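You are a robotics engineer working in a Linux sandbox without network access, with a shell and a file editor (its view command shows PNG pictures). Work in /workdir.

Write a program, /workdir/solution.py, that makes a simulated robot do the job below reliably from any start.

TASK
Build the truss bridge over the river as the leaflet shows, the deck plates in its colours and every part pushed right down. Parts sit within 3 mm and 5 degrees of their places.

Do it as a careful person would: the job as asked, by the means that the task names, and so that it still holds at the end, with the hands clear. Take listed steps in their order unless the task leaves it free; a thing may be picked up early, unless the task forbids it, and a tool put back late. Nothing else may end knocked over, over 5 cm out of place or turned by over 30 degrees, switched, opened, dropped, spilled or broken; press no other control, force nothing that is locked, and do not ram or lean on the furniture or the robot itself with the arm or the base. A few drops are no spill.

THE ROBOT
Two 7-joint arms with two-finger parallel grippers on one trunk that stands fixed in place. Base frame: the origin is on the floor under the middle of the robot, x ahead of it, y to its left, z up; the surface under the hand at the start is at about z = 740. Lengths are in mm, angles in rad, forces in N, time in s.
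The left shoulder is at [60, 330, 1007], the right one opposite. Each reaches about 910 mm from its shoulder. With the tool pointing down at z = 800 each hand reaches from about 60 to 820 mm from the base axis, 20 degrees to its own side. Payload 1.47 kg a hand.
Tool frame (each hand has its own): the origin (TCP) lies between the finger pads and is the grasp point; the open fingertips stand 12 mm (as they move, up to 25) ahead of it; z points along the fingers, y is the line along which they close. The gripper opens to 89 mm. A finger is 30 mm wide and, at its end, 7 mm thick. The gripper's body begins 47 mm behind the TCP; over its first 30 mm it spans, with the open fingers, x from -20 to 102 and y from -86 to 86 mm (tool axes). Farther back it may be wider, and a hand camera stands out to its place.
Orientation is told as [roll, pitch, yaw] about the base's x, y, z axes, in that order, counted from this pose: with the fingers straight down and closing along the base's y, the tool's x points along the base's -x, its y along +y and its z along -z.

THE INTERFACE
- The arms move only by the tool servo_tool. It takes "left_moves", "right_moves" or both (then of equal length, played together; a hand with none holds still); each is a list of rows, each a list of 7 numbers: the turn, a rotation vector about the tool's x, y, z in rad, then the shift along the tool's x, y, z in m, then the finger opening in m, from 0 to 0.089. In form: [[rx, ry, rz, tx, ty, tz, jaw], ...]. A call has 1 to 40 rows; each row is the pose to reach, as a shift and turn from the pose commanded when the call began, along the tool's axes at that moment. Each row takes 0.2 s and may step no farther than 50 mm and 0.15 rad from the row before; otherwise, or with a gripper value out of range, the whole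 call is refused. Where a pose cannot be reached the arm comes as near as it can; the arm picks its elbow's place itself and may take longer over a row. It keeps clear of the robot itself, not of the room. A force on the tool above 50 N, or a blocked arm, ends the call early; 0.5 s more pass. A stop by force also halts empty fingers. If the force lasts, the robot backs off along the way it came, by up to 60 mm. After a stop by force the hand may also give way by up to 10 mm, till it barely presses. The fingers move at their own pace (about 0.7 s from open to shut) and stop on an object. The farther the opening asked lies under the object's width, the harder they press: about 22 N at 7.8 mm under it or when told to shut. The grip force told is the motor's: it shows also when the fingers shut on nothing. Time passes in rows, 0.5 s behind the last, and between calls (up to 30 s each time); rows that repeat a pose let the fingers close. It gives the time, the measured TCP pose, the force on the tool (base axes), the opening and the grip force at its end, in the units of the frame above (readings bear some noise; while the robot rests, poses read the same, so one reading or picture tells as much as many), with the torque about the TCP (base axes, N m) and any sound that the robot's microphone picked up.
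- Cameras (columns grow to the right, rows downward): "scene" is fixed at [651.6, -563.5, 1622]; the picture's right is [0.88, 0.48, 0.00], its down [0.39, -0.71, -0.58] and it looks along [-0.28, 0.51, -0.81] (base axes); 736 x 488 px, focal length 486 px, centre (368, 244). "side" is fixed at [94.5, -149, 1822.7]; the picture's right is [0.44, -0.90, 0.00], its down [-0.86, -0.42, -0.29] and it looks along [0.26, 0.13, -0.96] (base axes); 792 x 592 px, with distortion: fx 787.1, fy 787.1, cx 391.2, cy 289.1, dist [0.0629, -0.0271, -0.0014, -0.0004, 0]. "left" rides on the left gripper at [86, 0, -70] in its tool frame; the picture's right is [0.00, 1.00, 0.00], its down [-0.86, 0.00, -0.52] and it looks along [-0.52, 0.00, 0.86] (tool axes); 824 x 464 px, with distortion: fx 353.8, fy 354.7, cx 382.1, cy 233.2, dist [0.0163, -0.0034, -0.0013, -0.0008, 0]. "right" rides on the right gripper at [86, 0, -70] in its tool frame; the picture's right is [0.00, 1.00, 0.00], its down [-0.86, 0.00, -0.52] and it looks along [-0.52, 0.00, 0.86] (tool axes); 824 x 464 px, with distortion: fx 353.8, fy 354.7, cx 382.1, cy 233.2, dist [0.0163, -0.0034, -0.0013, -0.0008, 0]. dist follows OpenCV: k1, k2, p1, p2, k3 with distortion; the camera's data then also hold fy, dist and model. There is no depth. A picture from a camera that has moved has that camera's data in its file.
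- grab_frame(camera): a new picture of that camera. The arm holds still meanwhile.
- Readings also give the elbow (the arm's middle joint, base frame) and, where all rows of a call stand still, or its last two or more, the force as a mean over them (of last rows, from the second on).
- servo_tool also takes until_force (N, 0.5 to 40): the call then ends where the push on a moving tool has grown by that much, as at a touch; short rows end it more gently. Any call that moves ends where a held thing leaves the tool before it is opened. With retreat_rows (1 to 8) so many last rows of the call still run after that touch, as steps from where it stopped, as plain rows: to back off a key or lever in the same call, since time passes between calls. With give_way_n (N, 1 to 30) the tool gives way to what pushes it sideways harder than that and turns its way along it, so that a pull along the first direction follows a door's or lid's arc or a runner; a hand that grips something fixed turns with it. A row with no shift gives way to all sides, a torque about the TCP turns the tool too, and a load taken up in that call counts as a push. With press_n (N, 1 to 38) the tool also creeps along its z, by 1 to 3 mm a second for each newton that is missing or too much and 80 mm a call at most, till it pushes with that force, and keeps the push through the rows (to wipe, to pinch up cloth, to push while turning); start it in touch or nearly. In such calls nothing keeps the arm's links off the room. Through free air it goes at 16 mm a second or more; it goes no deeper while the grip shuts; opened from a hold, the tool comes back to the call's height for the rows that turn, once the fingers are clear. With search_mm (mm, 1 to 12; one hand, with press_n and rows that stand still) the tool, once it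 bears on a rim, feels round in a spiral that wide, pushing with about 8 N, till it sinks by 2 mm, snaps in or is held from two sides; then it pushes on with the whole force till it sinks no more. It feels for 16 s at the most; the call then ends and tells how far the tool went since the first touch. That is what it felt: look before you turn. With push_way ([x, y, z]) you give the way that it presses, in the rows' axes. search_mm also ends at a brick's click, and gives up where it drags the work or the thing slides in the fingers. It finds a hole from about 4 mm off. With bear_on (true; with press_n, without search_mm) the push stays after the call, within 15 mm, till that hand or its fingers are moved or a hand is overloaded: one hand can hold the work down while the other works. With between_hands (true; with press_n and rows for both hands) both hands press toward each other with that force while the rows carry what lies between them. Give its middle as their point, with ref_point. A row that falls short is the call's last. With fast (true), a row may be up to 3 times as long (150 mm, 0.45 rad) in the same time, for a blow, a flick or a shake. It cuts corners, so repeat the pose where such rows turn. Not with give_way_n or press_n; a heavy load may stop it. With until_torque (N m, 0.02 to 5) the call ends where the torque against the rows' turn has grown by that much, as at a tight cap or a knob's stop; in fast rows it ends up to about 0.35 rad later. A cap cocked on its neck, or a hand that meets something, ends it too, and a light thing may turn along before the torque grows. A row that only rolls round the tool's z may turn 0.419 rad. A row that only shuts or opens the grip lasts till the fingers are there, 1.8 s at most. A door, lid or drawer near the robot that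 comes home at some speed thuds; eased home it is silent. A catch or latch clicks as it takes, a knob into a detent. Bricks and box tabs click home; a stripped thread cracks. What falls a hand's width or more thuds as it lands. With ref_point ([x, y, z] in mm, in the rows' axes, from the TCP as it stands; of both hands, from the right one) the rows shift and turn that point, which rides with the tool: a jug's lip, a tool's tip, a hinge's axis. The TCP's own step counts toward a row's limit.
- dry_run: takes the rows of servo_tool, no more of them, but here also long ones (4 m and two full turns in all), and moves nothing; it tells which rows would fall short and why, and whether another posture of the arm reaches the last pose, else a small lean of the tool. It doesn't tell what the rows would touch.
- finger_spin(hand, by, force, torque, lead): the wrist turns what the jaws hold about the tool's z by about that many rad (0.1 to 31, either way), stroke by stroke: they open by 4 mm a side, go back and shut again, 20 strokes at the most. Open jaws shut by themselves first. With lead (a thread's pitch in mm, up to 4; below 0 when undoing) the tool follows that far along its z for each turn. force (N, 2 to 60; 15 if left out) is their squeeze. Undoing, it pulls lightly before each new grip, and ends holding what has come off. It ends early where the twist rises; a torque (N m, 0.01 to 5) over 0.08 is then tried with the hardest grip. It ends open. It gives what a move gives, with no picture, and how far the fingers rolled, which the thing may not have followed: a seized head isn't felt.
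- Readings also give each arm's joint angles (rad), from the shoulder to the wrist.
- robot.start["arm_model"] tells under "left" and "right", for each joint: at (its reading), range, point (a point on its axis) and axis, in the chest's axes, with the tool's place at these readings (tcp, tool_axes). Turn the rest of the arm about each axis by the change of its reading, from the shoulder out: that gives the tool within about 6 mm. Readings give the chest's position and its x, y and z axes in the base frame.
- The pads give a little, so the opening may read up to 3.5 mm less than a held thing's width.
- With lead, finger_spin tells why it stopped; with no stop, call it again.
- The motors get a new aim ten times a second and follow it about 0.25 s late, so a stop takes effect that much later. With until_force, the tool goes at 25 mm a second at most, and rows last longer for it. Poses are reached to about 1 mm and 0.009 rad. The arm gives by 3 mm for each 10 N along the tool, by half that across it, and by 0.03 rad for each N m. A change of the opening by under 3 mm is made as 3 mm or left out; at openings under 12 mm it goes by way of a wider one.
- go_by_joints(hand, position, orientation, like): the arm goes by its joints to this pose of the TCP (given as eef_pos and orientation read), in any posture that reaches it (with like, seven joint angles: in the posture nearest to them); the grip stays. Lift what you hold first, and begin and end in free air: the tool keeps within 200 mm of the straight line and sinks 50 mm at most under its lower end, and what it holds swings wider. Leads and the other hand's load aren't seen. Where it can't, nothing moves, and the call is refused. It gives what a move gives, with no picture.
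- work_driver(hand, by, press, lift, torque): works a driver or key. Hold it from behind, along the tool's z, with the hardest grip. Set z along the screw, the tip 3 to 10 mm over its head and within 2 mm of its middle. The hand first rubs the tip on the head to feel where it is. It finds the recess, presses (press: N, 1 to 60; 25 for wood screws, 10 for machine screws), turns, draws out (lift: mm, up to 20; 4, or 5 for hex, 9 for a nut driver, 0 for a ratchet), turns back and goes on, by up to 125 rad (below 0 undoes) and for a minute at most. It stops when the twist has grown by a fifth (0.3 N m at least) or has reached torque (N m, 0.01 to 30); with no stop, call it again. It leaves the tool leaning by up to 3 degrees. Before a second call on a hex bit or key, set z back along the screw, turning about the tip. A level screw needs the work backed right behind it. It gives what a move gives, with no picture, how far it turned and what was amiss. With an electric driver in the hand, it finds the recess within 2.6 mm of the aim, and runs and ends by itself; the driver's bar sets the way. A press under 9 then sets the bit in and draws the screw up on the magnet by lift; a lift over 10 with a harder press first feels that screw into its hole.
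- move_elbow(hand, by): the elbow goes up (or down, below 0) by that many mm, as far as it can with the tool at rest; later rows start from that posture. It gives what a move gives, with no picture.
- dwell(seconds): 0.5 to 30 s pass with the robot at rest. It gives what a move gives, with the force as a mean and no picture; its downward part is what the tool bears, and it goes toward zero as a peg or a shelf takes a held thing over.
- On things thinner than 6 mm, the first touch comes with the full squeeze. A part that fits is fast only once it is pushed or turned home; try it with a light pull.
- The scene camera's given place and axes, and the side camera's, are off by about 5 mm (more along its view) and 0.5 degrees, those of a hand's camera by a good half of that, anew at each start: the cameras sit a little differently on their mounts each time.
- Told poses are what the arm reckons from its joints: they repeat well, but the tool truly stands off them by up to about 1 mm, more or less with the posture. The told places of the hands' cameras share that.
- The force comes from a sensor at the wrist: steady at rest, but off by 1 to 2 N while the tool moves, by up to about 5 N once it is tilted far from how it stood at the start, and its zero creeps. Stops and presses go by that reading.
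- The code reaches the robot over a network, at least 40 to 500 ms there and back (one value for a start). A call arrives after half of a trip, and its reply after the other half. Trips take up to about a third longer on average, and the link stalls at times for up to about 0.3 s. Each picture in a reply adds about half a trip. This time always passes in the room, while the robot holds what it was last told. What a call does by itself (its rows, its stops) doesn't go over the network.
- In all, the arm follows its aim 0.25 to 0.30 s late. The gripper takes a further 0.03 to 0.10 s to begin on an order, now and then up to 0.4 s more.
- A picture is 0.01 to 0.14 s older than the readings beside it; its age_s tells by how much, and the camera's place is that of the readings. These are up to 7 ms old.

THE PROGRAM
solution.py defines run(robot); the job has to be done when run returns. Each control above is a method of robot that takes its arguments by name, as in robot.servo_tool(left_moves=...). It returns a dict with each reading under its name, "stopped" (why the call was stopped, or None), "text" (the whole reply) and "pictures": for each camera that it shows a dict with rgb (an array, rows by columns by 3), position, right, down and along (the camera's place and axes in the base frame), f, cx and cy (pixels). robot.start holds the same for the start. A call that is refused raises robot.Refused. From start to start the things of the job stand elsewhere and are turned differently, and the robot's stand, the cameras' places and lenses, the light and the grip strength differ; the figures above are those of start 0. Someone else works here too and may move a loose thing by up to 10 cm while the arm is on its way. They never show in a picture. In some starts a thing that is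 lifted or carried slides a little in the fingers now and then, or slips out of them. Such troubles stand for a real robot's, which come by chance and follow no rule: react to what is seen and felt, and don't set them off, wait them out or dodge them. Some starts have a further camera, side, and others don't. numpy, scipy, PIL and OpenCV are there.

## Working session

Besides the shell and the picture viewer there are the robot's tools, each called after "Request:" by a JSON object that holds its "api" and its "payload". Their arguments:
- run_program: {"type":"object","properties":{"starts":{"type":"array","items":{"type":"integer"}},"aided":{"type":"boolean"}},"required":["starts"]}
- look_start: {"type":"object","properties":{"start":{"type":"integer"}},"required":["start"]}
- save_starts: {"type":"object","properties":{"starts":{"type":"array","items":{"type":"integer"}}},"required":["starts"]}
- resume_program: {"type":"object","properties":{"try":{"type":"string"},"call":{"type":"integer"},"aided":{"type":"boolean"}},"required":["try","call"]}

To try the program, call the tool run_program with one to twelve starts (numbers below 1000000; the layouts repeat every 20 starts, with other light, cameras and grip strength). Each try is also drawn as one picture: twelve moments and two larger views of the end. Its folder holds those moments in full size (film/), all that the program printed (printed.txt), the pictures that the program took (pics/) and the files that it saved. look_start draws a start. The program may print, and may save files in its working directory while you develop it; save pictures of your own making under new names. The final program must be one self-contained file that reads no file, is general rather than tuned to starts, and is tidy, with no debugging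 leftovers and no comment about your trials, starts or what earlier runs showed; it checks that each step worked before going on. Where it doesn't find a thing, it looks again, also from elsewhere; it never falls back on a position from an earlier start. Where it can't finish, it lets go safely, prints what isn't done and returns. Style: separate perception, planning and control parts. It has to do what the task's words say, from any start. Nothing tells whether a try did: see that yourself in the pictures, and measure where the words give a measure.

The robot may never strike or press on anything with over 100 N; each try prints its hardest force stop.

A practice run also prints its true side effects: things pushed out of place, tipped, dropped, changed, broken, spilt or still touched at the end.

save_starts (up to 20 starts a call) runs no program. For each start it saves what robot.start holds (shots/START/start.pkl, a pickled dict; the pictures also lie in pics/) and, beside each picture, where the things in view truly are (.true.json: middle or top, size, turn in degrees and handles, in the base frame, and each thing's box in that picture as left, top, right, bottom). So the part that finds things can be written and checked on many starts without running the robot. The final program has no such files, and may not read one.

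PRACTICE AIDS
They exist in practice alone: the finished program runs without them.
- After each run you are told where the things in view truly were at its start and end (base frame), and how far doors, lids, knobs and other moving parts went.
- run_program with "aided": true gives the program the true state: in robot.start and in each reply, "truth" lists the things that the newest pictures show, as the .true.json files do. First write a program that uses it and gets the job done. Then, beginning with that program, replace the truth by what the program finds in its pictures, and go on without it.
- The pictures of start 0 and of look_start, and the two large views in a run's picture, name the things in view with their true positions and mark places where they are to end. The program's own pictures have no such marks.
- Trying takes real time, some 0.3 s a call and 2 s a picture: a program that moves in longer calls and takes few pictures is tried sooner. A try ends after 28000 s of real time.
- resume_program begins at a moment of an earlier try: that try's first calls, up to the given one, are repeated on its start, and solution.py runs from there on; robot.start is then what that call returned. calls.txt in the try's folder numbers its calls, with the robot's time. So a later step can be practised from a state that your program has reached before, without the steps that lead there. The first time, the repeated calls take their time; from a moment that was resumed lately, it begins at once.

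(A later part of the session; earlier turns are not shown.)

```bash
cd /workdir && cat dev/a_geom.py dev/b_shape.py dev/b_kit.py
```

```text
import functools
import itertools

import cv2
import numpy as np
from scipy.spatial.transform import Rotation

HANDS = ("left", "right")
EX, EY, EZ = np.eye(3)
FINGERS_DOWN = np.diag([-1.0, 1.0, -1.0])


# ----------------------------------------------------------------------------
# Geometry. A pose is a 4 x 4 matrix; lengths are in mm.
# ----------------------------------------------------------------------------

def rot(vector):
    return cv2.Rodrigues(np.asarray(vector, float))[0]


def rotvec(matrix):
    return Rotation.from_matrix(matrix).as_rotvec()


def pose(position=(0, 0, 0), axes=None):
    result = np.eye(4)
    result[:3, 3] = position
    if axes is not None:
        result[:3, :3] = axes
    return result


def inverse(frame):
    return pose(-frame[:3, :3].T @ frame[:3, 3], frame[:3, :3].T)


def apply(frame, points):
    return np.asarray(points, float) @ frame[:3, :3].T + frame[:3, 3]


def shifted(frame, shift):
    return pose(frame[:3, 3] + shift, frame[:3, :3])


def nudged(frame, twist):
    """The frame after a shift (twist[:3]) and a turn (twist[3:]) in its own axes."""
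    return frame @ pose(twist[:3], rot(twist[3:]))


def gap(first, second):
    """Distance and angle between two poses."""
    between = inverse(first) @ second
    return np.linalg.norm(between[:3, 3]), np.linalg.norm(rotvec(between[:3, :3]))


def unit(vectors):
    vectors = np.asarray(vectors, float)
    return vectors / np.maximum(np.linalg.norm(vectors, axis=-1, keepdims=True), 1e-12)


def wrap(angle):
    return (angle + np.pi) % (2 * np.pi) - np.pi


def align(start, end):
    """The smallest rotation that takes one direction to another."""
    axis = np.cross(start, end)
    return rot(unit(axis) * np.arctan2(np.linalg.norm(axis), np.dot(start, end)))


def grid(*steps):
    return np.array(list(itertools.product(*steps)), float)


def upper_face(frame):
    """Which of a frame's six axis directions points most nearly up."""
    heights = frame[2, :3]
    axis = np.argmax(np.abs(heights))
    return np.sign(heights[axis]) * np.eye(3)[axis]


def tool_axes(yaw, pitch=0.0, roll=0.0):
    return rot(EZ * yaw) @ rot(EY * pitch) @ rot(EX * roll) @ FINGERS_DOWN


def yaw_and_lean(axes):
    """Splits tool axes into a yaw and a lean (a level rotation vector) applied after it."""
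    lean = align(-EZ, axes[:, 2])
    level = lean.T @ axes @ FINGERS_DOWN
    return np.arctan2(level[1, 0], level[0, 0]), rotvec(lean)


class Solids:
    """A set of boxes, each given by a pose and half its size."""

    CORNERS = np.array(list(itertools.product((-1.0, 1.0), repeat=3)))

    def __init__(self, frames=(), halves=()):
        self.frames = np.reshape(frames, (-1, 4, 4))
        self.halves = np.reshape(halves, (-1, 3))

    @staticmethod
    def spanning(*spans):
        """Upright boxes, each given as (x0, x1, y0, y1, z0, z1)."""
        spans = np.reshape(spans, (-1, 3, 2)).astype(float)
        return Solids([pose(span.mean(1)) for span in spans], np.abs(np.diff(spans)) / 2)

    def __add__(self, other):
        return Solids(np.concatenate([self.frames, other.frames]),
                      np.concatenate([self.halves, other.halves]))

    def __getitem__(self, index):
        return Solids(self.frames[index], self.halves[index])

    def moved(self, frame):
        return Solids(frame @ self.frames, self.halves)

    def grown(self, margin):
        return Solids(self.frames, self.halves + margin)

    def corners(self):
        local = self.CORNERS * self.halves[:, None]
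        return local @ self.frames[:, :3, :3].transpose(0, 2, 1) + self.frames[:, None, :3, 3]

    def hide(self, points, eye):
        """Which of the points cannot be seen from the eye."""
        axes, centres = self.frames[:, :3, :3], self.frames[:, None, :3, 3]
        start = (points - centres) @ axes
        ray = (eye - centres) @ axes - start + 1e-9
        middle, width = -start / ray, np.abs(self.halves[:, None] / ray)
        enter, leave = (middle - width).max(2), (middle + width).min(2)
        return ((leave > np.maximum(enter, 0)) & (enter < 1)).any(0)

    def height(self, points):
        """The highest top of these upright boxes over each of the points."""
        local = (points - self.frames[:, None, :3, 3]) @ self.frames[:, :3, :2]
        over = (np.abs(local) < self.halves[:, None, :2]).all(2)
        return np.where(over, (self.frames[:, 2, 3] + self.halves[:, 2])[:, None], -np.inf).max(0)

    def clearance(self, other, enough=30.0):
        """The narrowest gap to another set; below zero where the two overlap."""
        apart = other.frames[None, :, :3, 3] - self.frames[:, None, :3, 3]
        mine, theirs = (np.einsum("nij,nj->ni", np.abs(s.frames[:, :3, :3]), s.halves)
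                        for s in (self, other))
        i, j = np.nonzero((np.abs(apart) - mine[:, None] - theirs[None]).max(2) < enough)
        if not len(i):
            return enough
        first = self.frames[i, :3, :3].transpose(0, 2, 1)
        second = other.frames[j, :3, :3].transpose(0, 2, 1)
        crossed = unit(np.cross(first[:, :, None], second[:, None]).reshape(-1, 9, 3))
        ways = np.concatenate([first, second, crossed], 1).transpose(0, 2, 1)
        gaps = (np.abs(apart[i, j, None] @ ways) - self.halves[i, None] @ np.abs(first @ ways)
                - other.halves[j, None] @ np.abs(second @ ways))[:, 0]
        gaps[np.linalg.norm(ways, axis=1) < 0.99] = -np.inf
        return min(enough, gaps.max(1).min())


class Shape:
    """A rigid thing: its solids and sample points on the edges that a camera sees."""

    def __init__(self, name, size, spacing):
        self.name, self.size, self.spacing = name, np.array(size, float), spacing
        self.solids = Solids()
        self.samples = np.zeros((0, 4, 3))
        self.rounded = np.zeros(0, bool)

    def line(self, start, end, face, other_face, rounded=False):
        """An edge between two faces. A rounded one shows only in the outline."""
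        count = max(1, round(np.linalg.norm(np.subtract(end, start)) / self.spacing))
        shares = (np.arange(count)[:, None] + 0.5) / count
        along = unit(np.subtract(end, start))
        rows = [(point, along, face, other_face) for point in start + shares * (end - start)]
        self.samples = np.concatenate([self.samples, rows])
        self.rounded = np.r_[self.rounded, [rounded] * count]

    def erase(self, point, radius):
        kept = np.linalg.norm(self.samples[:, 0] - point, axis=1) > radius
        self.samples, self.rounded = self.samples[kept], self.rounded[kept]

    def mark(self, corners, face):
        """A closed outline on a face, such as a rim or a painted border."""
        corners = np.array(corners, float)
        for start, end in zip(corners, np.roll(corners, -1, 0)):
            self.line(start, end, face, face)

    def box(self, centre, size, slope=0.0):
        frame, half = pose(centre, rot(-EY * slope)), np.array(size) / 2
        self.solids += Solids(frame, half)
        for axis, first, second in itertools.product(range(3), (-1, 1), (-1, 1)):
            along, a, b = np.roll(np.eye(3), -axis, 0) * [[1], [first], [second]]
            start, end = apply(frame, [(a + b - along) * half, (a + b + along) * half])
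            self.line(start, end, frame[:3, :3] @ a, frame[:3, :3] @ b)

    def slot(self, x, z, length, width):
        self.mark([(x + a * length / 2, b * width / 2, z)
                   for a, b in ((1, 1), (1, -1), (-1, -1), (-1, 1))], EZ)

    def hole(self, x, y, radius, thickness):
        for side in (-1, 1):
            self.mark([x, y, side * thickness / 2] + radius * spokes(12), side * EZ)

    def peg(self, foot, height, radius=2.5, taper=2.5):
        self.solids += Solids(pose(foot + EZ * height / 2), [0.7 * radius, 0.7 * radius, height / 2])
        rim = radius * spokes(12) + foot
        shoulder = rim + EZ * (height - taper)
        faces = unit(spokes(12) + np.roll(spokes(12), -1, 0))
        for k, face in enumerate(faces):
            self.line(rim[k], rim[(k + 1) % 12], face, face)
            self.line(rim[k], shoulder[k], face, faces[k - 1], rounded=True)
        self.mark(radius / 2 * spokes(8) + foot + EZ * height, EZ)

    def edges(self, frame, eye, creases=True):
        """The edge points that face the eye, their directions and, in the outline, the way out."""
        eye = apply(inverse(frame), eye)
        points, along, face, other_face = self.samples.transpose(1, 0, 2)
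        sight = unit(eye - points)
        facing = np.array([(sight * face).sum(1), (sight * other_face).sum(1)])
        outline = (facing.max(0) > 0) & (facing.min(0) <= 0)
        shown = np.where(self.rounded, outline, facing.max(0) > 0.02)
        if not creases:
            shown &= outline | (face == other_face).all(1)
        outward = face + other_face
        shown[shown] = ~self.solids.hide(points[shown] + 0.2 * outward[shown], eye)
        turn = frame[:3, :3].T
        return (apply(frame, points[shown]), along[shown] @ turn,
                (outward * outline[:, None])[shown] @ turn)


def spokes(count):
    angles = 2 * np.pi * np.arange(count) / count
    return np.c_[np.cos(angles), np.sin(angles), np.zeros(count)]


# ----------------------------------------------------------------------------
# The kit. A part's x runs along it, its y across it and its z up as it is built in.
# ----------------------------------------------------------------------------

TABLE_HEIGHT = 740.0
BOARD_THICKNESS = 11.0
PIER_PLACES = (-105, 105)
PLATE_PLACES = (-110, -66, -22, 22, 66, 110)
TRUSS_PLACES = (-31, 31)
TIE_PLACES = (-75, 0, 75)
PLATE_TINTS = ("red", "yellow", "blue")
PLAN_SCALE = 0.578
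PLAN_ON_LEAFLET = pose(axes=rot(EX * np.pi / 3)) @ pose((98, 48, 0))


def base_shape():
    shape = Shape("base", (320, 110, 14), 5.0)
    shape.solids = Solids(pose(), shape.size / 2)
    shape.slot(0, 7, 320, 110)
    for x in (-80, 80):
        shape.line(np.array([x, -55, 7]), np.array([x, 55, 7]), EZ, EZ)
    for x in PIER_PLACES:
        shape.slot(x, 7, 16, 52)
    return shape


def pier_shape():
    shape = Shape("pier", (88, 32, 40), 2.0)
    shape.box((0, 0, 0), shape.size)
    shape.box((0, 0, -24.5), (50, 14, 9))
    shape.peg(20 * EZ, 9, 3.0)
    for x in TRUSS_PLACES:
        shape.slot(x, 20, 9, 23)
    return shape


def girder_shape():
    shape = Shape("girder", (270, 46, 10), 4.0)
    shape.box((0, 0, 0), shape.size)
    for x in PIER_PLACES:
        shape.hole(x, 0, 3.2, 10)
    for x, y in itertools.product(PLATE_PLACES, (-14, 14)):
        shape.peg(np.array([x, y, 5]), 8)
    return shape


def plate_shape():
    shape = Shape("plate", (42, 50, 10), 1.5)
    shape.box((0, 0, 0), shape.size)
    for y in (-14, 14):
        shape.hole(0, y, 2.9, 10)
    return shape


def truss_shape():
    shape = Shape("truss", (270, 6, 75), 2.5)
    for k in range(8):
        shape.box((32 * (k - 3.5), 0, 0), (71, 2, 9), (-1) ** k * np.arctan2(56, 32))
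    shape.box((0, 0, -33), (270, 6, 9))
    shape.box((0, 0, 33), (200, 6, 9))
    for x in PIER_PLACES:
        shape.box((x, 0, -43.5), (20, 6, 12))
    for x, side in itertools.product(TIE_PLACES, (-1, 1)):
        shape.box((x + 10 * side, 0, 40), (5, 6, 5))
    return shape


def tie_shape():
    shape = Shape("tie", (88, 12, 16), 1.5)
    shape.box((0, 0, 0), shape.size)
    for x, side in itertools.product(TRUSS_PLACES, (-1, 1)):
        shape.erase((x, 6 * side, -8), 4.4)
        corners = [np.array([x + a, 6 * side, z]) for a, z in ((-4, -8), (-3.5, -2), (3.5, -2), (4, -8))]
        for start, end in zip(corners, corners[1:]):
            shape.line(start, end, side * EY, side * EY)
        shape.line(np.array([x + 4.5 * side, -5, -8]), np.array([x + 4.5 * side, 5, -8]), -EZ, -EZ)
    return shape


def plan_shape():
    """The leaflet's drawing of the bridge from above."""
    shape = Shape("plan", PLAN_SCALE * BASE.size * [1, 1, 0.01], 3.0)
    shape.box((0, 0, 0), shape.size)
    return shape


BASE, PIER, GIRDER = base_shape(), pier_shape(), girder_shape()
PLATE, TRUSS, TIE, PLAN = plate_shape(), truss_shape(), tie_shape(), plan_shape()

CAMERA_SEAT = np.array([86.0, 0.0, -70.0])
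CAMERA_SIGHT = unit([-0.52, 0.0, 0.86])


def finger_reach(opening):
    """How far the fingertips stand ahead of the TCP; they swing on 55 mm links."""
    return np.sqrt(55 ** 2 - (opening / 2 - 9) ** 2) - 30


def fingers(opening):
    tip, spans = finger_reach(opening), []
    for side, (half, inner, outer, front, back) in itertools.product((-1, 1), (
            (15, 0, 7, 0, 40), (16, 0, 13, 13, 45), (19, 3, 22, 36, 56), (19, 8, 34, 48, 72))):
        spans.append((-half, half, side * (opening / 2 + inner), side * (opening / 2 + outer),
                      tip - back, tip - front))
    return Solids.spanning(*spans)


def gripper(opening):
    """The fingers with their links, the camera, the gripper's body and the wrist."""
    return fingers(opening) + Solids.spanning(
        (-20, 20, -opening / 2 - 42, opening / 2 + 42, -77, -47), (20, 104, -45, 45, -110, -47),
        (-45, 45, -55, 55, -160, -70), (-55, 55, -55, 55, -290, -160))
```

```bash
cd /workdir && cat dev/p_view.py dev/r_bench.py
```

```text
# ----------------------------------------------------------------------------
# Perception: pictures and the fitting of shapes to their edges
# ----------------------------------------------------------------------------

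# Each tint is a region of log(red / green), log(blue / green), bounded by lines.
TINTS = {
    "red": [(1, 0, 0.55)],
    "yellow": [(-0.7, -0.7, 0.3), (1, 0, -0.17)],
    "blue": [(-0.7, 0.7, 0.25), (0, 1, 0.08)],
    "green": [(-1, 0, 0.15), (0, -1, 0.18)],
    "wood": [(0.7, -0.7, 0.12), (0.7, 0.7, -0.34), (-1, 0, -0.58), (1, 0, -0.1)],
}


class View:
    """One picture from a hand's camera, which has its seat in the frame of the tool."""

    def __init__(self, picture, tool, opening, seat, cast=None):
        self.tool, self.frame = tool, tool @ seat
        self.focal = np.array([picture["f"], picture.get("fy", picture["f"])])
        self.centre = np.array([picture["cx"], picture["cy"]]) - 0.5
        self.distortion = np.array(picture.get("dist", np.zeros(5)), float)
        self.tone = cv2.GaussianBlur(np.asarray(picture["rgb"], np.float32), (0, 0), 0.7)
        self.size = np.array(self.tone.shape[1::-1])
        self.chroma = np.log((self.tone[..., ::2] + 8) / (self.tone[..., 1:2] + 8))
        self.cast = np.median(self.chroma[::8, ::8], (0, 1)) if cast is None else cast
        self.blockers = fingers(opening).grown(1).moved(tool)
        self.masks = {}

    @property
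    def eye(self):
        return self.frame[:3, 3]

    def project(self, points):
        local = (points - self.eye) @ self.frame[:3, :3]
        flat = np.clip(local[..., :2] / np.maximum(local[..., 2:], 1.0), -2, 2)
        x, y = flat[..., 0], flat[..., 1]
        k1, k2, p1, p2, k3 = self.distortion
        r2 = x * x + y * y
        gain = 1 + r2 * (k1 + r2 * (k2 + r2 * k3))
        bent = np.stack([x * gain + 2 * p1 * x * y + p2 * (r2 + 2 * x * x),
                         y * gain + 2 * p2 * x * y + p1 * (r2 + 2 * y * y)], -1)
        return bent * self.focal + self.centre

    def on_level(self, pixels, z):
        """Where the rays through these pixels meet a level plane."""
        matrix = np.vstack([np.c_[np.diag(self.focal), self.centre], EZ])
        flat = cv2.undistortPoints(np.reshape(pixels, (-1, 1, 2)).astype(float), matrix,
                                   self.distortion)[:, 0]
        rays = np.c_[flat, np.ones(len(flat))] @ self.frame[:3, :3].T
        return self.eye + rays * (z - self.eye[2]) / np.minimum(rays[:, 2:], -0.05)

    def shows(self, points, border=3):
        pixels = self.project(points)
        inside = ((pixels > border) & (pixels < self.size - 1 - border)).all(-1)
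        return inside & ((points - self.eye) @ self.frame[:3, 2] > 10) & \
            ~self.blockers.hide(points, self.eye)

    def mask(self, tint):
        """How surely (0 to 1) each pixel has that tint."""
        if tint not in self.masks:
            red, blue = np.moveaxis(self.chroma - self.cast, 2, 0)
            overexposed = self.tone[..., 0] > 248
            red = np.where(overexposed, np.maximum(red, np.minimum(-0.8 * blue, 0.15)), red)
            inside = np.min([a * red + b * blue - limit for a, b, limit in TINTS[tint]], 0)
            self.masks[tint] = np.clip(0.5 + inside / 0.1, 0, 1).astype(np.float32)
        return self.masks[tint]

    def covered(self, solids):
        """The pixels on which some solids appear."""
        image = np.zeros(self.size[::-1], np.uint8)
        for corners in solids.corners():
            cv2.fillConvexPoly(image, cv2.convexHull(self.project(corners).astype(np.int32)), 1)
        return image > 0


def sample(image, pixels):
    grid = np.asarray(pixels, np.float32).reshape(len(pixels), -1, 2)
    values = cv2.remap(image, grid, None, cv2.INTER_LINEAR, borderMode=cv2.BORDER_REPLICATE)
    return values.reshape(pixels.shape[:-1] + image.shape[2:])


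def edge_normals(view, points, along, outward):
    """Edge points in a picture: their pixels, the way across the edge (outward in an
    outline), their motion that way per mm of shift, and which lie in the outline."""
    pixels = view.project(points)
    motion = (view.project(points[:, None] + 0.1 * np.eye(3)) - pixels[:, None]) / 0.1
    normal = unit(np.einsum("ni,nij->nj", along, motion))[:, ::-1] * [1, -1]
    leaving = np.einsum("ni,nij,nj->n", outward, motion, normal)
    normal[leaving < 0] *= -1
    return pixels, normal, np.einsum("nij,nj->ni", motion, normal), leaving != 0


def match_edges(view, shape, frame, reach, blockers=Solids(), mask=None):
    """Finds in a picture the edges of a shape that lies about at `frame`.

    Gives the edge points, how each moves across its edge per mm of shift, how far
    off (px) the edge was found, and how clear it is (0 to 1).
    """
    pixel_size = np.linalg.norm(frame[:3, 3] - view.eye) / view.focal[0]
    points, along, outward = shape.edges(frame, view.eye, creases=reach < 3 or reach * pixel_size < 2.3)
    shown = view.shows(points) & ~blockers.hide(points, view.eye)
    points = points[shown]
    if not len(points):
        return points, points, np.zeros(0), np.zeros(0)
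    pixels, normal, motion, outline = edge_normals(view, points, along[shown], outward[shown])
    tangent = normal[:, ::-1] * [1, -1]

    steps = np.arange(-2 * reach - 4, 2 * reach + 5) / 2
    line = pixels[:, None] + normal[:, None] * steps[:, None]
    profile = sum(sample(view.tone, line + k * tangent[:, None]) for k in (-1.2, 0, 1.2)) / 3
    slope = np.linalg.norm(profile[:, 5:-3] - profile[:, 3:-5], axis=2)
    slope /= np.sqrt(profile[:, 4:-4].mean(2) / 128 + 0.1)
    merit = np.sqrt(slope) * np.exp(-0.5 * (steps[4:-4] / (0.6 * reach)) ** 2)
    fitting = np.ones_like(merit)
    if mask is not None:
        own = sample(mask, line)
        before, after = own[:, :-8], own[:, 8:]
        fitting = 0.2 + 0.8 * np.where(outline[:, None], before * (1 - after), np.maximum(before, after))
    peaks = (slope[:, 1:-1] >= slope[:, :-2]) & (slope[:, 1:-1] > slope[:, 2:])
    best = np.argmax((merit * fitting)[:, 1:-1] * peaks, 1) + 1
    before, at, after = (slope[np.arange(len(best)), best + k] for k in (-1, 0, 1))
    offset = steps[4:-4][best] + np.clip((after - before) / (4 * (2 * at - before - after) + 1e-6), -0.5, 0.5)
    clarity = peaks.any(1) * fitting[np.arange(len(best)), best] * at ** 2 / (at ** 2 + 8 ** 2)
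    return points, motion, offset, clarity


def levers(points, motion, centre, axes):
    """How edge points move in the picture as their body shifts and turns about `centre`."""
    return np.c_[motion @ axes, np.cross(points - centre, motion) @ axes]


def robust_step(jacobian, offset, clarity, reach, strayed, spread):
    """The change that best explains the offsets, held back by a prior of that spread."""
    step, stiffness = np.zeros(len(spread)), 1 / np.square(spread)
    for scale in np.geomspace(reach, max(0.4, reach / 5), 5):
        weight = clarity / (1 + ((offset - jacobian @ step) / scale) ** 2) ** 2 / 1.5
        step = np.linalg.solve((jacobian.T * weight) @ jacobian + np.diag(stiffness),
                               (jacobian.T * weight) @ offset - stiffness * strayed)
    return step


def fit(views, shape, frame, spread, reaches, blockers=Solids(), tint=None, axes=np.eye(3)):
    """Refines a pose. `spread` is its uncertainty along and about the given axes."""
    strayed = np.zeros(6)
    for reach in reaches:
        found = [match_edges(view, shape, frame, reach, blockers, tint and view.mask(tint))
                 for view in views]
        points, motion, offset, clarity = map(np.concatenate, zip(*found))
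        step = robust_step(levers(points, motion, frame[:3, 3], axes), offset, clarity,
                           reach, strayed, spread)
        strayed += step
        frame = pose(frame[:3, 3] + axes @ step[:3], rot(axes @ step[3:]) @ frame[:3, :3])
    return frame


def support(views, shape, frame, blockers=Solids()):
    """The share of a shape's visible edge points that the pictures bear out.

    Lengthwise and crosswise edges count alike, so that any long strip does not pass.
    """
    found = [match_edges(view, shape, frame, 2, blockers) for view in views]
    _, motion, offset, clarity = map(np.concatenate, zip(*found))
    lengthwise = np.abs(unit(motion) @ frame[:3, 0]) < 0.05
    matched = clarity * np.exp(-offset ** 2 / np.maximum(1.5, 0.25 * np.square(motion).sum(1)))
    return np.mean([(matched[group].sum() + 1) / (group.sum() + 3)
                    for group in (lengthwise, ~lengthwise)])


def calibrate(views, seat, frame):
    """Fits a hand camera's seat on its mount together with the pose of the base."""
    spread = [4, 4, 4, 0.01, 0.01, 0.01, 10, 10, 1, 0.003, 0.003, 0.05]
    strayed = np.zeros(12)
    for reach in (14, 10, 6, 4, 3, 2, 2):
        rows = []
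        for view in views:
            view.frame = view.tool @ seat
            points, motion, offset, clarity = match_edges(view, BASE, frame, reach)
            rows.append((np.c_[-levers(points, motion, view.eye, view.frame[:3, :3]),
                               levers(points, motion, frame[:3, 3], frame[:3, :3])], offset, clarity))
        step = robust_step(*map(np.concatenate, zip(*rows)), reach, strayed, spread)
        strayed += step
        seat, frame = nudged(seat, step[:6]), nudged(frame, step[6:])
    return seat, pose(frame[:3, 3], align(frame[:3, 2], EZ) @ frame[:3, :3])


class Part:
    def __init__(self, shape, tint, frame):
        self.shape, self.tint, self.frame = shape, tint, frame
        self.seated = False

    @property
    def solids(self):
        return self.shape.solids.moved(self.frame)


def mirrored(*spans):
    return Solids.spanning(*[(side * x0, side * x1, *rest) for x0, x1, *rest in spans
                             for side in (-1, 1)])


class Bench:
    """What is known of the workplace.

    The site frame lies in the middle of the base, with x along the bridge and y away
    from the robot.
    """

    GROUNDS = Solids.spanning((-800, 800, -185, 800, -60, -18), (-380, 380, -130, 180, -18, -7),
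                              (-160, 160, -55, 55, -7, 7))
    FITTINGS = mirrored(
        (142, 166, 56, 64, -7, 2), (142, 166, -64, -56, -7, 2),
        (161, 168, 38, 64, -7, 2), (161, 168, -64, -38, -7, 2),
        (217, 227, 64.5, 135.5, -7, 4), (242, 252, 64.5, 135.5, -7, 4),
        (217, 252, 64.5, 74, -7, 4), (217, 252, 126, 135.5, -7, 4),
        (87, 123, 92, 98.5, -7, 6), (87, 123, 107.5, 148.5, -7, 6), (87, 123, 157.5, 164, -7, 6))
    LEAFLET = Solids(pose(axes=PLAN_ON_LEAFLET[:3, :3]) @ pose((0, 153, -3)), (212, 155, 4)) + \
        Solids.spanning((-212, 212, 50, 195, 0, 90), (-212, 212, 100, 195, 90, 175),
                        (-212, 212, 150, 195, 175, 265))
    RACK = [pose((0, y, 43.5)) for y in (103, 153)]
    ENOUGH = 0.53

    def __init__(self, site):
        self.site = site
        self.grounds = self.GROUNDS.moved(site)
        self.fittings = self.FITTINGS.moved(site)
        self.leaflet = Solids()
        self.parts = []
        self.refuted = []

    @property
    def table(self):
        return self.site[2, 3] - 18

    def standing(self, *left_out):
        """Everything that stands on the table, board and base, but for some parts."""
        return sum((part.solids for part in self.parts if part not in left_out),
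                   self.fittings + self.leaflet)

    def obstacles(self, *left_out):
        return self.grounds + self.standing(*left_out)

    def floors(self):
        """The level surfaces on which a loose part may lie, the lowest first."""
        decks = [part.solids[0].grown([0, 2, 9]) for part in self.parts
                 if part.seated and part.shape is GIRDER]
        return sum(decks, self.grounds)

    def ground(self, view, pixels, height):
        """The points that the pixels show at a height over a floor; NaN out of the work area."""
        floors = self.floors()
        points = view.on_level(pixels, self.table + height)
        for level in floors.frames[1:, 2, 3] + floors.halves[1:, 2]:
            higher = view.on_level(pixels, level + height)
            above = floors.height(higher) > level - 1
            points[above] = higher[above]
        local = apply(inverse(self.site), points)
        points[(np.abs(local[:, :2] - [0, 100]) > [600, 320]).any(1)] = np.nan
        return points

    def laid_flat(self, shape, frame):
        """The nearest pose in which a part lies on one of its faces."""
        up = upper_face(frame)
        floors = self.floors()
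        floors = floors[floors.frames[:, 2, 3] < max(frame[2, 3], self.table)]
        level = max(floors.height(frame[None, :3, 3])[0], self.table)
        return pose([*frame[:2, 3], level - (shape.solids.corners() @ up).min()],
                    align(frame[:3, :3] @ up, EZ) @ frame[:3, :3])

    def slope(self, shape, frame):
        """The tilt (a rotation vector) that the ground under a part would give it."""
        points = apply(frame, grid(*[np.linspace(-0.5, 0.5, 7)] * 3) * (shape.size + 4))
        heights = np.maximum((self.grounds + self.fittings).height(points), self.table)
        terms = np.c_[points[:, :2] - frame[:2, 3], np.ones(len(points))]
        rise_x, rise_y, _ = np.linalg.lstsq(terms, heights, rcond=None)[0]
        return np.array([rise_y, -rise_x, 0])

    def locate(self, views, part, reach):
        """Fits a loose part, lying flat if the pictures allow it; gives its credit and pose."""
        shape, blockers, obstacles = part.shape, self.standing(part), self.obstacles(part)
        reaches = (reach, reach * 2 // 3, 4, 3, 2, 2)

        def trial(start, spread, bonus, sunk):
            frame = fit(views, shape, start, spread, reaches, blockers, part.tint)
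            room = shape.solids.moved(frame).clearance(obstacles)
            if not -sunk < room < 7:
                return 0.0, frame
            bonus += 0.02 * (frame[2, 2] > 0.7) - 0.02 * max(0, abs(room) - 2)
            return credit(views, shape, part.tint, frame, blockers) + bonus, frame

        flat, free = [5, 5, 0.05, 1e-4, 1e-4, 0.2], [5, 5, 3, 0.15, 0.15, 0.2]
        laid = self.laid_flat(shape, part.frame)
        trials = [trial(laid, flat, 0.04, 2.5)]
        slope = self.slope(shape, laid)
        if trials[0][0] < 0.7 or np.abs(slope).max() > 0.01:
            trials.append(trial(part.frame, free, 0, 9))
        if np.abs(slope).max() > 0.05:
            for gain in (0.8, 1.6):
                leaning = pose(laid[:3, 3], rot(gain * slope) @ laid[:3, :3])
                leaning[2, 3] -= min(0, shape.solids.moved(leaning).clearance(self.grounds))
                trials.append(trial(leaning, free, 0, 9))
        return max(trials, key=lambda item: item[0])

    def candidates(self, views, shape, tint, thorough):
        """The parts of one kind that the pictures may show, with their credits."""
        ignored = self.leaflet if thorough else self.standing() + self.grounds[2]
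        rough = [item for view in views for item in
                 scan(view, SKETCHES[shape], tint, stances(shape), self.ground, ignored)]
        rough += [(1.0, self.site @ slot) for slot in self.RACK if shape is TRUSS]
        tried, found = [], []
        for score, frame in sorted(rough, key=lambda item: -item[0]):
            if score < 0.6 or len(tried) == (24 if thorough else 12):
                break
            if any(np.abs(frame[:3, 3] - other[:3, 3]).max() < 6 and
                   np.abs(np.diag(frame[:3, :3].T @ other[:3, :3])).min() > 0.95 for other in tried):
                continue
            tried.append(frame)
            for start in (frame, frame @ HALF_TURN) if shape in (PIER, TIE) else (frame,):
                part = Part(shape, tint, start)
                worth, part.frame = self.locate(showing(views, start) or views, part, 7)
                found.append((worth, part))
        return sorted(found, key=lambda item: -item[0])

    def loose(self):
        return [part for part in self.parts if not part.seated]

    def confirm(self, views, part, reach):
        """Refits a loose part, also in the poses that look alike; tells whether it shows."""
        before, trials = part.frame, []
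        for other in [pose(), *LOOKALIKES.get(part.shape, [])]:
            part.frame = before @ other
            trials.append(self.locate(views, part, reach))
        worth, frame = max(trials, key=lambda item: item[0])
        part.frame = frame if worth > self.ENOUGH else before
        return worth > self.ENOUGH

    def follow(self, views, part, spread, axes, starts, enough):
        """Refits a part that need not lie flat, from several poses; tells whether it shows."""
        blockers, trials = self.standing(part), []
        for start in starts:
            frame = fit(views, part.shape, start, spread, (12, 8, 6, 5, 4, 3, 2), blockers, part.tint, axes)
            trials.append((credit(views, part.shape, part.tint, frame, blockers), frame))
        worth, frame = max(trials, key=lambda item: item[0])
        part.frame = frame if worth > enough else part.frame
        return worth > enough

    def follow_in_hand(self, views, part, tool):
        """Refits a part between the fingers, where it may have slid down or pivoted."""
        pivots = [tool @ pose(axes=rot(EY * angle)) @ inverse(tool) for angle in (0, -0.04, 0.04, -0.12, 0.12)]
        starts = [shifted(pivot @ part.frame, -slide * EZ) for pivot in pivots for slide in (0, 5)]
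        return self.follow(views, part, [2.5, 0.4, 4, 0.01, 0.06, 0.01], tool[:3, :3], starts, 0.45)

    def follow_released(self, views, part):
        """Refits a part that was let go in its place, where it may stand too high."""
        starts = [shifted(part.frame, rise * EZ) for rise in (0, 6)]
        return self.follow(views, part, [2, 2, 3, 0.04, 0.04, 0.04], np.eye(3), starts, 0.45)

    def follow_seated(self, views, part, height):
        """Refits a part of the bridge, which has a little play at its known height."""
        level = pose([*part.frame[:2, 3], self.site[2, 3] + height],
                     align(part.frame[:3, 2], EZ) @ part.frame[:3, :3])
        part.frame = fit(views, part.shape, level, [1.2, 1.2, 0.6, 0.002, 0.002, 0.015], (5, 3, 2, 2),
                         self.standing(part), part.tint)

    def in_full_view(self, views, part):
        points = apply(part.frame, grid(*[(-0.4, 0.4)] * 2, [0.4]) * part.shape.size)
        others = self.standing(part)
        return [view for view in views
                if (view.shows(points) & ~others.hide(points, view.eye)).mean() > 0.7]

    def refresh(self, views, part):
        """Refits the loose parts around one, which may be in the fingers' way."""
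        for other in self.loose():
            if other is not part and other.solids.clearance(part.solids, 45) < 45:
                seeing = self.in_full_view(views, other)
                if seeing:
                    worth, frame = self.locate(seeing, other, 9)
                    other.frame = frame if worth > self.ENOUGH else other.frame

    def update(self, views, kit, thorough=False):
        """Forgets the loose parts that have gone and looks for all that are missing."""
        for part in self.loose():
            seeing = self.in_full_view(views, part)
            if seeing and not self.confirm(seeing, part, 7):
                self.parts.remove(part)
        for shape, tint in dict.fromkeys(kit):
            missing = kit.count((shape, tint)) - sum(
                part.shape is shape and part.tint == tint for part in self.parts)
            if missing <= 0:
                continue
            for worth, part in self.candidates(views, shape, tint, thorough):
                if missing and worth > self.ENOUGH and part.solids.clearance(self.standing()) > -5 \
                        and not any(shape is other.shape and gap(part.frame, other.frame)[0] < 8
                                    for other in self.refuted):
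                    self.parts.append(part)
                    missing -= 1
```

```bash
cd /workdir && cat dev/q_find.py dev/c_kin.py dev/d_ctl.py
```

```text
# ----------------------------------------------------------------------------
# Perception: finding things
# ----------------------------------------------------------------------------

class Sketch:
    """The coarse look of a thing: the edges of its main box and spots of known tint.

    The first spot is the anchor from which a search starts.
    """

    def __init__(self, size, spots=None):
        self.shape = Shape("sketch", size, sum(size) / 18)
        self.shape.box((0, 0, 0), size)
        self.step = 14 / np.linalg.norm(size)
        steps = [np.linspace(-1, 1, 1 + 2 * int(np.ceil(side / max(size) * 2))) * (side / 2 - 4)
                 for side in size]
        inner = np.array(sorted(itertools.product(*steps), key=np.linalg.norm))
        self.spots = spots or {None: inner}

    def tints(self, tint):
        return [name or tint for name in self.spots]

    def probes(self, view, frame):
        """What to look for at a pose: groups of pixels, each with its layer and its weight.

        Layers 0 to 7 are edges by direction, 8 is the lack of the first tint, and the
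        tints follow.
        """
        pixels, normal, _, outline = edge_normals(view, *self.shape.edges(frame, view.eye))
        groups = [(pixels, np.round(np.arctan2(normal[:, 1], normal[:, 0]) * 8 / np.pi) % 8, 0.45),
                  ((pixels + 6 * normal)[outline], 8, 0.2)]
        return groups + [(view.project(apply(frame, spots)), 9 + k, 0.35 / len(self.spots))
                         for k, spots in enumerate(self.spots.values())]


def edge_layers(view):
    """For eight directions: how clearly an edge of that direction runs near each pixel."""
    scaled = np.sqrt(view.tone * 128)
    right, down = (cv2.Sobel(scaled, -1, *order, scale=0.25) for order in ((1, 0), (0, 1)))
    xx, xy, yy = ((a * b).sum(2) for a, b in ((right, right), (right, down), (down, down)))
    layers = []
    for angle in np.arange(8) * np.pi / 4:
        power = np.maximum((xx - yy) * np.cos(angle) + 2 * xy * np.sin(angle) - 0.5 * (xx + yy), 0)
        clear = (power / (power + 40)).astype(np.float32)
        layers.append(cv2.GaussianBlur(cv2.dilate(clear, np.ones((3, 3))), (0, 0), 1.5))
    return layers


def scan(view, sketch, tint, stances, ground, ignored=Solids()):
    """Rough poses at which a picture may show a thing, the likeliest first.

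    A stance is a list of attitudes with the height of the anchor over the ground.
    """
    masks = [view.mask(name) for name in sketch.tints(tint)]
    layers = np.array(edge_layers(view) + [1 - masks[0]] + masks)
    layers[:, view.covered(view.blockers)] = 0.45
    border = 300
    layers = np.pad(layers, ((0, 0), (border, border), (border, border)), constant_values=0.35)
    strides = np.array([1, layers.shape[2]])
    seeds = (cv2.blur(masks[0], (5, 5)) > 0.6) & ~view.covered(view.blockers + ignored)
    seeds = 2 * np.argwhere(seeds[::2, ::2])[:, ::-1]
    if not len(seeds):
        return []
    anchor = next(iter(sketch.spots.values()))[0]
    found = []
    for attitudes, height in stances:
        places = ground(view, seeds, height)
        usable = np.isfinite(places[:, 2])
        pixels, places = seeds[usable], places[usable]
        tiles = pixels // 64 @ [1, 64]
        scores, turns = np.zeros(len(pixels)), np.zeros(len(pixels), int)
        for tile in np.unique(tiles):
            members = np.nonzero(tiles == tile)[0]
            middle = places[members].mean(0)
            starts = (pixels[members] + border) @ strides
            results = np.zeros((len(attitudes), len(members)))
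            for result, axes in zip(results, attitudes):
                for probes, layer, weight in sketch.probes(view, pose(middle - axes @ anchor, axes)):
                    offsets = np.clip(np.round(probes - view.project(middle)), -border, border)
                    offsets = (offsets @ strides + layer * layers[0].size).astype(int)
                    result += weight * layers.take(starts[:, None] + offsets).mean(1)
            scores[members], turns[members] = results.max(0), results.argmax(0)
        for _ in range(5):
            if not scores.any():
                break
            best = scores.argmax()
            axes = attitudes[turns[best]]
            found.append((scores[best], pose(places[best] - axes @ anchor, axes)))
            scores[np.linalg.norm(places - places[best], axis=1) < 18] = 0
    return sorted(found, key=lambda item: -item[0])


SKETCHES = {shape: Sketch(shape.size) for shape in (PIER, GIRDER, PLATE, TIE)}
SKETCHES[BASE] = Sketch(BASE.size, {"blue": grid((0, -35, 35, -70, 70), (0, -40, 40), [7]),
                                    "green": grid((-145, -125, -90, 90, 125, 145), (-40, 40), [7])})
SKETCHES[PLAN] = Sketch(PLAN.size, {"green": grid((86, -86, 55, -55), (0, -28, 28), [0])[:8],
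                                    "blue": grid((-35, -12, 12, 35), (-28, 28), [0])})
SKETCHES[TRUSS] = Sketch(TRUSS.size, {"green": grid((16, -16, 48, -48, 80, -80, 112, -112), [0], [0]),
                                      "wood": grid(range(-90, 91, 30), [0], (-33, 33))})
RESTS = {PIER: (EZ, EY, EX), GIRDER: (EZ,), PLATE: (EZ,), TRUSS: (EY,), TIE: (EZ, EY, EX)}
HALF_TURN = pose(axes=rot(EX * np.pi))
LOOKALIKES = {PIER: [HALF_TURN], TIE: [pose(axes=rot(EX * k * np.pi / 2)) for k in (1, 2, 3)],
              GIRDER: [pose((x, 0, 0)) for x in (-88, -44, 44, 88)]}


def stances(shape):
    """The ways in which a loose part may lie, for `scan`."""
    yaws = np.arange(0, 2 * np.pi if shape is TRUSS else np.pi, SKETCHES[shape].step)
    return [([rot(EZ * yaw) @ align(up, EZ) for yaw in yaws],
             (shape.solids.corners() @ up).max()) for up in RESTS[shape]]


def credit(views, shape, tint, frame, blockers=Solids()):
    """How well (0 to 1) the pictures bear out a thing at a pose, by its edges and its tints."""
    sketch, tinted = SKETCHES[shape], [np.zeros(0)]
    for view, (name, spots) in itertools.product(views, sketch.spots.items()):
        points = apply(frame, spots)
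        points = points[view.shows(points) & ~blockers.hide(points, view.eye)]
        if len(points):
            pixels = view.project(points)
            tinted.append(sample(view.mask(name or tint), pixels)[sample(view.tone, pixels)[:, 1] < 245])
    tinted = np.concatenate(tinted)
    agreeing = (tinted.sum() + 0.5) / (len(tinted) + 0.5)
    return support(views, shape, frame, blockers) * (0.4 + 0.6 * agreeing)


def showing(views, frame):
    """The views that show the middle of a thing."""
    return [view for view in views if view.shows(frame[None, :3, 3], 10)[0]]


def find_flat_thing(views, shape, attitudes, height):
    """The pose of the base or of the leaflet's plan, or None if no view shows it."""
    rough = [(score, frame, view) for view in views for score, frame in
             scan(view, SKETCHES[shape], None, [(attitudes, height)],
                  lambda view, pixels, height: view.on_level(pixels, TABLE_HEIGHT + height))]
    if not rough:
        return None
    score, frame, view = max(rough, key=lambda item: item[0])
    return fit([view], shape, frame, [8, 8, 1, 0.003, 0.003, 0.1], (9, 6, 4, 2)) if score > 0.72 else None


def find_base(views):
    attitudes = [rot(EZ * yaw) for yaw in np.arange(-np.pi, 0, SKETCHES[BASE].step)]
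    return find_flat_thing(views, BASE, attitudes, BOARD_THICKNESS + BASE.size[2])


def find_plan(views, site):
    attitudes = [site[:3, :3] @ rot(EZ * yaw) @ PLAN_ON_LEAFLET[:3, :3]
                 for yaw in np.arange(-0.6, 0.61, 0.06)]
    return find_flat_thing(views, PLAN, attitudes, PLAN_ON_LEAFLET[2, 3])


def read_plan(views, frame):
    """The tints of the deck plates in the leaflet's plan, or None if one is not clear."""
    tints = []
    for x in PLATE_PLACES:
        points = apply(frame, PLAN_SCALE * grid(x + np.arange(-16, 17, 4), range(-18, 19, 6), [0]))
        seen = [(view, points[view.shows(points)]) for view in views]
        seen = [(view, view.project(shown)) for view, shown in seen if len(shown) > 30]
        shares = [max((sample(view.mask(tint), pixels).mean() for view, pixels in seen), default=0)
                  for tint in PLATE_TINTS]
        if max(shares) < 0.35:
            return None
        tints.append(PLATE_TINTS[np.argmax(shares)])
    return tints


def board_cast(views, site):
    """A camera's colour cast, from the grey board on both sides of the base."""
    points = apply(site, grid([*range(-370, -170, 8), *range(174, 374, 8)], range(-120, 175, 8), [-7]))
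    return np.median(np.concatenate([sample(view.chroma, view.project(points))[view.shows(points)]
                                     for view in views]), 0)


# ----------------------------------------------------------------------------
# Planning: the arms' kinematics
# ----------------------------------------------------------------------------

class Chain:
    """Kinematics of one arm. Postures are sought with the elbow upright."""

    LEVER = 200.0
    MARGINS = np.array([[0.1, 0.1, 0.1, 0.75, 0.1, 0.1, 0.15], [0.1, 0.1, 0.1, 0.03, 0.1, 0.1, 0.15]])

    def __init__(self, model, chest):
        self.zero = np.array(model["at"])
        self.limits = np.array(model["range"])
        self.points = apply(chest, model["point"])
        self.axes = unit(model["axis"]) @ chest[:3, :3].T
        axes = Rotation.from_matrix(np.array(model["tool_axes"]).T).as_matrix()
        self.tool = chest @ pose(model["tcp"], axes)
        self.shoulder = self.points[0]
        self.side = np.sign(self.shoulder[1])

    def forward(self, joints):
        """The tool's pose, with a point on each joint's axis and the axes."""
        turn, shift, points, axes = np.eye(3), np.zeros(3), [], []
        for point, axis, angle in zip(self.points, self.axes, joints - self.zero):
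            points.append(turn @ point + shift)
            axes.append(turn @ axis)
            turn = turn @ rot(axis * angle)
            shift = points[-1] - turn @ point
        return pose(shift, turn) @ self.tool, np.array(points), np.array(axes)

    def follow(self, tool, joints):
        """The posture nearest to the given one that reaches a pose, or None."""
        joints = np.array(joints, float)
        for _ in range(25):
            reached, points, axes = self.forward(joints)
            error = np.r_[tool[:3, 3] - reached[:3, 3],
                          self.LEVER * rotvec(tool[:3, :3] @ reached[:3, :3].T)]
            if np.linalg.norm(error) < 0.5:
                return joints
            jacobian = np.vstack([np.cross(axes, reached[:3, 3] - points).T, self.LEVER * axes.T])
            damping = np.diag([50, 50, 5e4, 50, 50, 50, 50])
            step = np.linalg.solve(jacobian.T @ jacobian + damping, jacobian.T @ error)
            joints += step / max(1.0, np.abs(step).max() / 0.4)
        return None

    def posture(self, tool):
        """Joint angles for a pose, or None where it is out of reach."""
        yaw, lean = yaw_and_lean(tool[:3, :3])
        wrist = tool[:3, 3] - 200 * tool[:3, 2]
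        bearing = np.arctan2(*(wrist - self.shoulder)[1::-1])
        joints = np.array([-self.side * bearing, 0.2, 0, 2.1, 0, 0.85,
                           self.side * wrap(yaw - bearing - np.pi)])
        steps = 1 + int(np.linalg.norm(lean) / 0.5)
        for share in np.arange(1, steps + 1) / steps:
            axes = rot(lean * share) @ tool_axes(yaw)
            joints = self.follow(pose(wrist + 200 * axes[:, 2], axes), joints)
            if joints is None:
                return None
        joints[6] = wrap(joints[6])
        return joints

    def leeway(self, joints):
        """How far the nearest joint stands from the end of its range, less a margin."""
        return min((joints - self.limits[:, 0] - self.MARGINS[0]).min(),
                   (self.limits[:, 1] - joints - self.MARGINS[1]).min())

    def reaches(self, tool):
        joints = self.posture(tool)
        return joints is not None and self.limits[3, 0] + 0.6 < joints[3] < self.limits[3, 1]

    def forearm(self, joints):
        _, points, _ = self.forward(joints)
        reach = points[5] - points[3]
        return Solids(pose(points[3] + reach / 2, align(EZ, unit(reach))),
                      (55, 55, np.linalg.norm(reach) / 2 + 55))

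    def bearing(self, position):
        return np.arctan2(position[1] - self.shoulder[1], position[0] - self.shoulder[0])

    def wrist_turn(self, tool, near):
        """The tool's yaw from the middle of the wrist's range, wound as near as may be to `near`."""
        yaw = yaw_and_lean(tool[:3, :3])[0]
        return near + wrap(yaw - self.bearing(tool[:3, 3]) - np.pi - near)

    def between(self, ends, turns, count):
        """Poses at even steps from one pose to another, with the wrist's turn at each given."""
        leans = [yaw_and_lean(tool[:3, :3])[1] for tool in ends]
        poses = [ends[0]]
        for share in np.arange(1, count + 1) / count:
            position, wound, lean = (first * (1 - share) + last * share for first, last in
                                     ([tool[:3, 3] for tool in ends], turns, leans))
            poses.append(pose(position, rot(lean) @ tool_axes(wound + self.bearing(position) + np.pi)))
        return poses

    def path(self, start, joints, stops, stride, turn):
        """Poses on the straight ways through some stops, turning as the wrist's range allows."""
        poses, wound = [start], self.wrist_turn(start, self.side * joints[6])
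        for stop in stops:
            distance, angle = gap(poses[-1], stop)
            if distance < 0.01 and angle < 1e-4:
                continue
            posture = self.posture(stop) if angle > 0.2 or distance > 150 else None
            turns = wound, self.wrist_turn(stop, wound if posture is None else self.side * posture[6])
            count = int(np.ceil(max(distance / stride, abs(turns[1] - turns[0]) / turn / 2, 1)))
            while True:
                leg = self.between((poses[-1], stop), turns, count)
                widest = max(gap(a, b)[1] for a, b in zip(leg, leg[1:]))
                if widest <= turn:
                    break
                count = int(count * widest / turn) + 1
            poses, wound = poses + leg[1:] + leg[-1:] * (stop is not stops[-1]), turns[1]
        return poses[1:] or [start]


# ----------------------------------------------------------------------------
# Control: one arm
# ----------------------------------------------------------------------------

class Setback(Exception):
    """A step did not work out as planned."""


class Arm:
    """An arm with its gripper and camera. `aim` is the pose last commanded."""

    TURN = 0.14

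    def __init__(self, robot, hand, readings):
        self.robot, self.hand, self.readings = robot, hand, readings
        chest = pose(readings["chest position"], np.array(readings["chest axes"]).T)
        self.chain = Chain(robot.start["arm_model"][hand], chest)
        self.side = self.chain.side
        self.aim, self.jaw = self.pose, min(self.opening, 89.0)
        picture = robot.start["pictures"][hand]
        axes = Rotation.from_matrix(np.array([picture[k] for k in ("right", "down", "along")]).T)
        self.seat, self.cast = inverse(self.pose) @ pose(picture["position"], axes.as_matrix()), None

    @property
    def pose(self):
        roll, pitch, yaw = self.readings[self.hand + "_orientation"]
        return pose(self.readings[self.hand + "_eef_pos"], tool_axes(yaw, pitch, roll))

    @property
    def opening(self):
        return self.readings[self.hand + "_opening"]

    @property
    def joints(self):
        return np.array(self.readings[self.hand + "_joint angles"])

    def look(self):
        picture = self.robot.grab_frame(camera=self.hand)["pictures"][self.hand]
        return View(picture, self.pose, self.opening, self.seat, self.cast)

    def play(self, poses, **options):
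        """One call through some poses; tells whether the last one was reached."""
        steps = [inverse(self.aim) @ tool for tool in poses]
        rows = [[*rotvec(step[:3, :3]), *(step[:3, 3] / 1000), self.jaw / 1000] for step in steps]
        reply = self.robot.servo_tool(**{self.hand + "_moves": rows}, **options)
        self.readings.update(reply)
        stopped, (distance, angle) = reply["stopped"] or "", gap(poses[-1], self.pose)
        if "now the measured one" in stopped or angle > 0.02:
            self.aim = self.pose
        else:
            self.aim = pose((self.pose if distance > 1.3 else poses[-1])[:3, 3], poses[-1][:3, :3])
        if "left the tool" in stopped:
            raise Setback("The part slipped out of the fingers.")
        return not stopped and distance < 12 and angle < 0.06

    def move(self, *stops, stride=30.0, **options):
        """Goes straight from stop to stop; tells whether the last one was reached."""
        poses = self.chain.path(self.aim, self.joints, stops, stride, self.TURN)
        while poses:
            turned = np.cumsum([gap(a, b)[1] for a, b in zip([self.aim] + poses, poses[:40])])
            count = int(np.sum(turned < 3.0))
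            if not self.play(poses[:count], **options):
                return False
            poses = poses[count:]
        return True

    def swing(self, goal):
        """Goes by the joints, high in the free air, into the posture with the elbow upright."""
        yaw, pitch, roll = Rotation.from_matrix(goal[:3, :3] @ FINGERS_DOWN).as_euler("ZYX")
        try:
            self.readings.update(self.robot.go_by_joints(
                hand=self.hand, position=goal[:3, 3].tolist(), orientation=[roll, pitch, yaw],
                like=self.chain.posture(goal).tolist()))
            self.aim = self.pose
        except self.robot.Refused:
            self.move(goal)

    def raise_elbow(self):
        """The elbow sags sideways over long moves, which takes reach from the wrist."""
        upright = self.chain.posture(self.aim)
        if upright is None:
            return
        sag = self.chain.forward(upright)[1][3] - self.chain.forward(self.joints)[1][3]
        if np.linalg.norm(sag) > 70 and sag[2] > 5:
            try:
                self.readings.update(self.robot.move_elbow(hand=self.hand, by=float(sag[2])))
            except self.robot.Refused:
                pass

    def grip(self, jaw):
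        self.jaw = float(np.clip(jaw, 0, 89))
        self.play([self.aim] * 3)

    def press(self, force, poses, **options):
        """Pushes straight down, whatever way the fingers point."""
        self.play(poses, press_n=force, push_way=(-self.aim[2, :3]).tolist(), **options)
```

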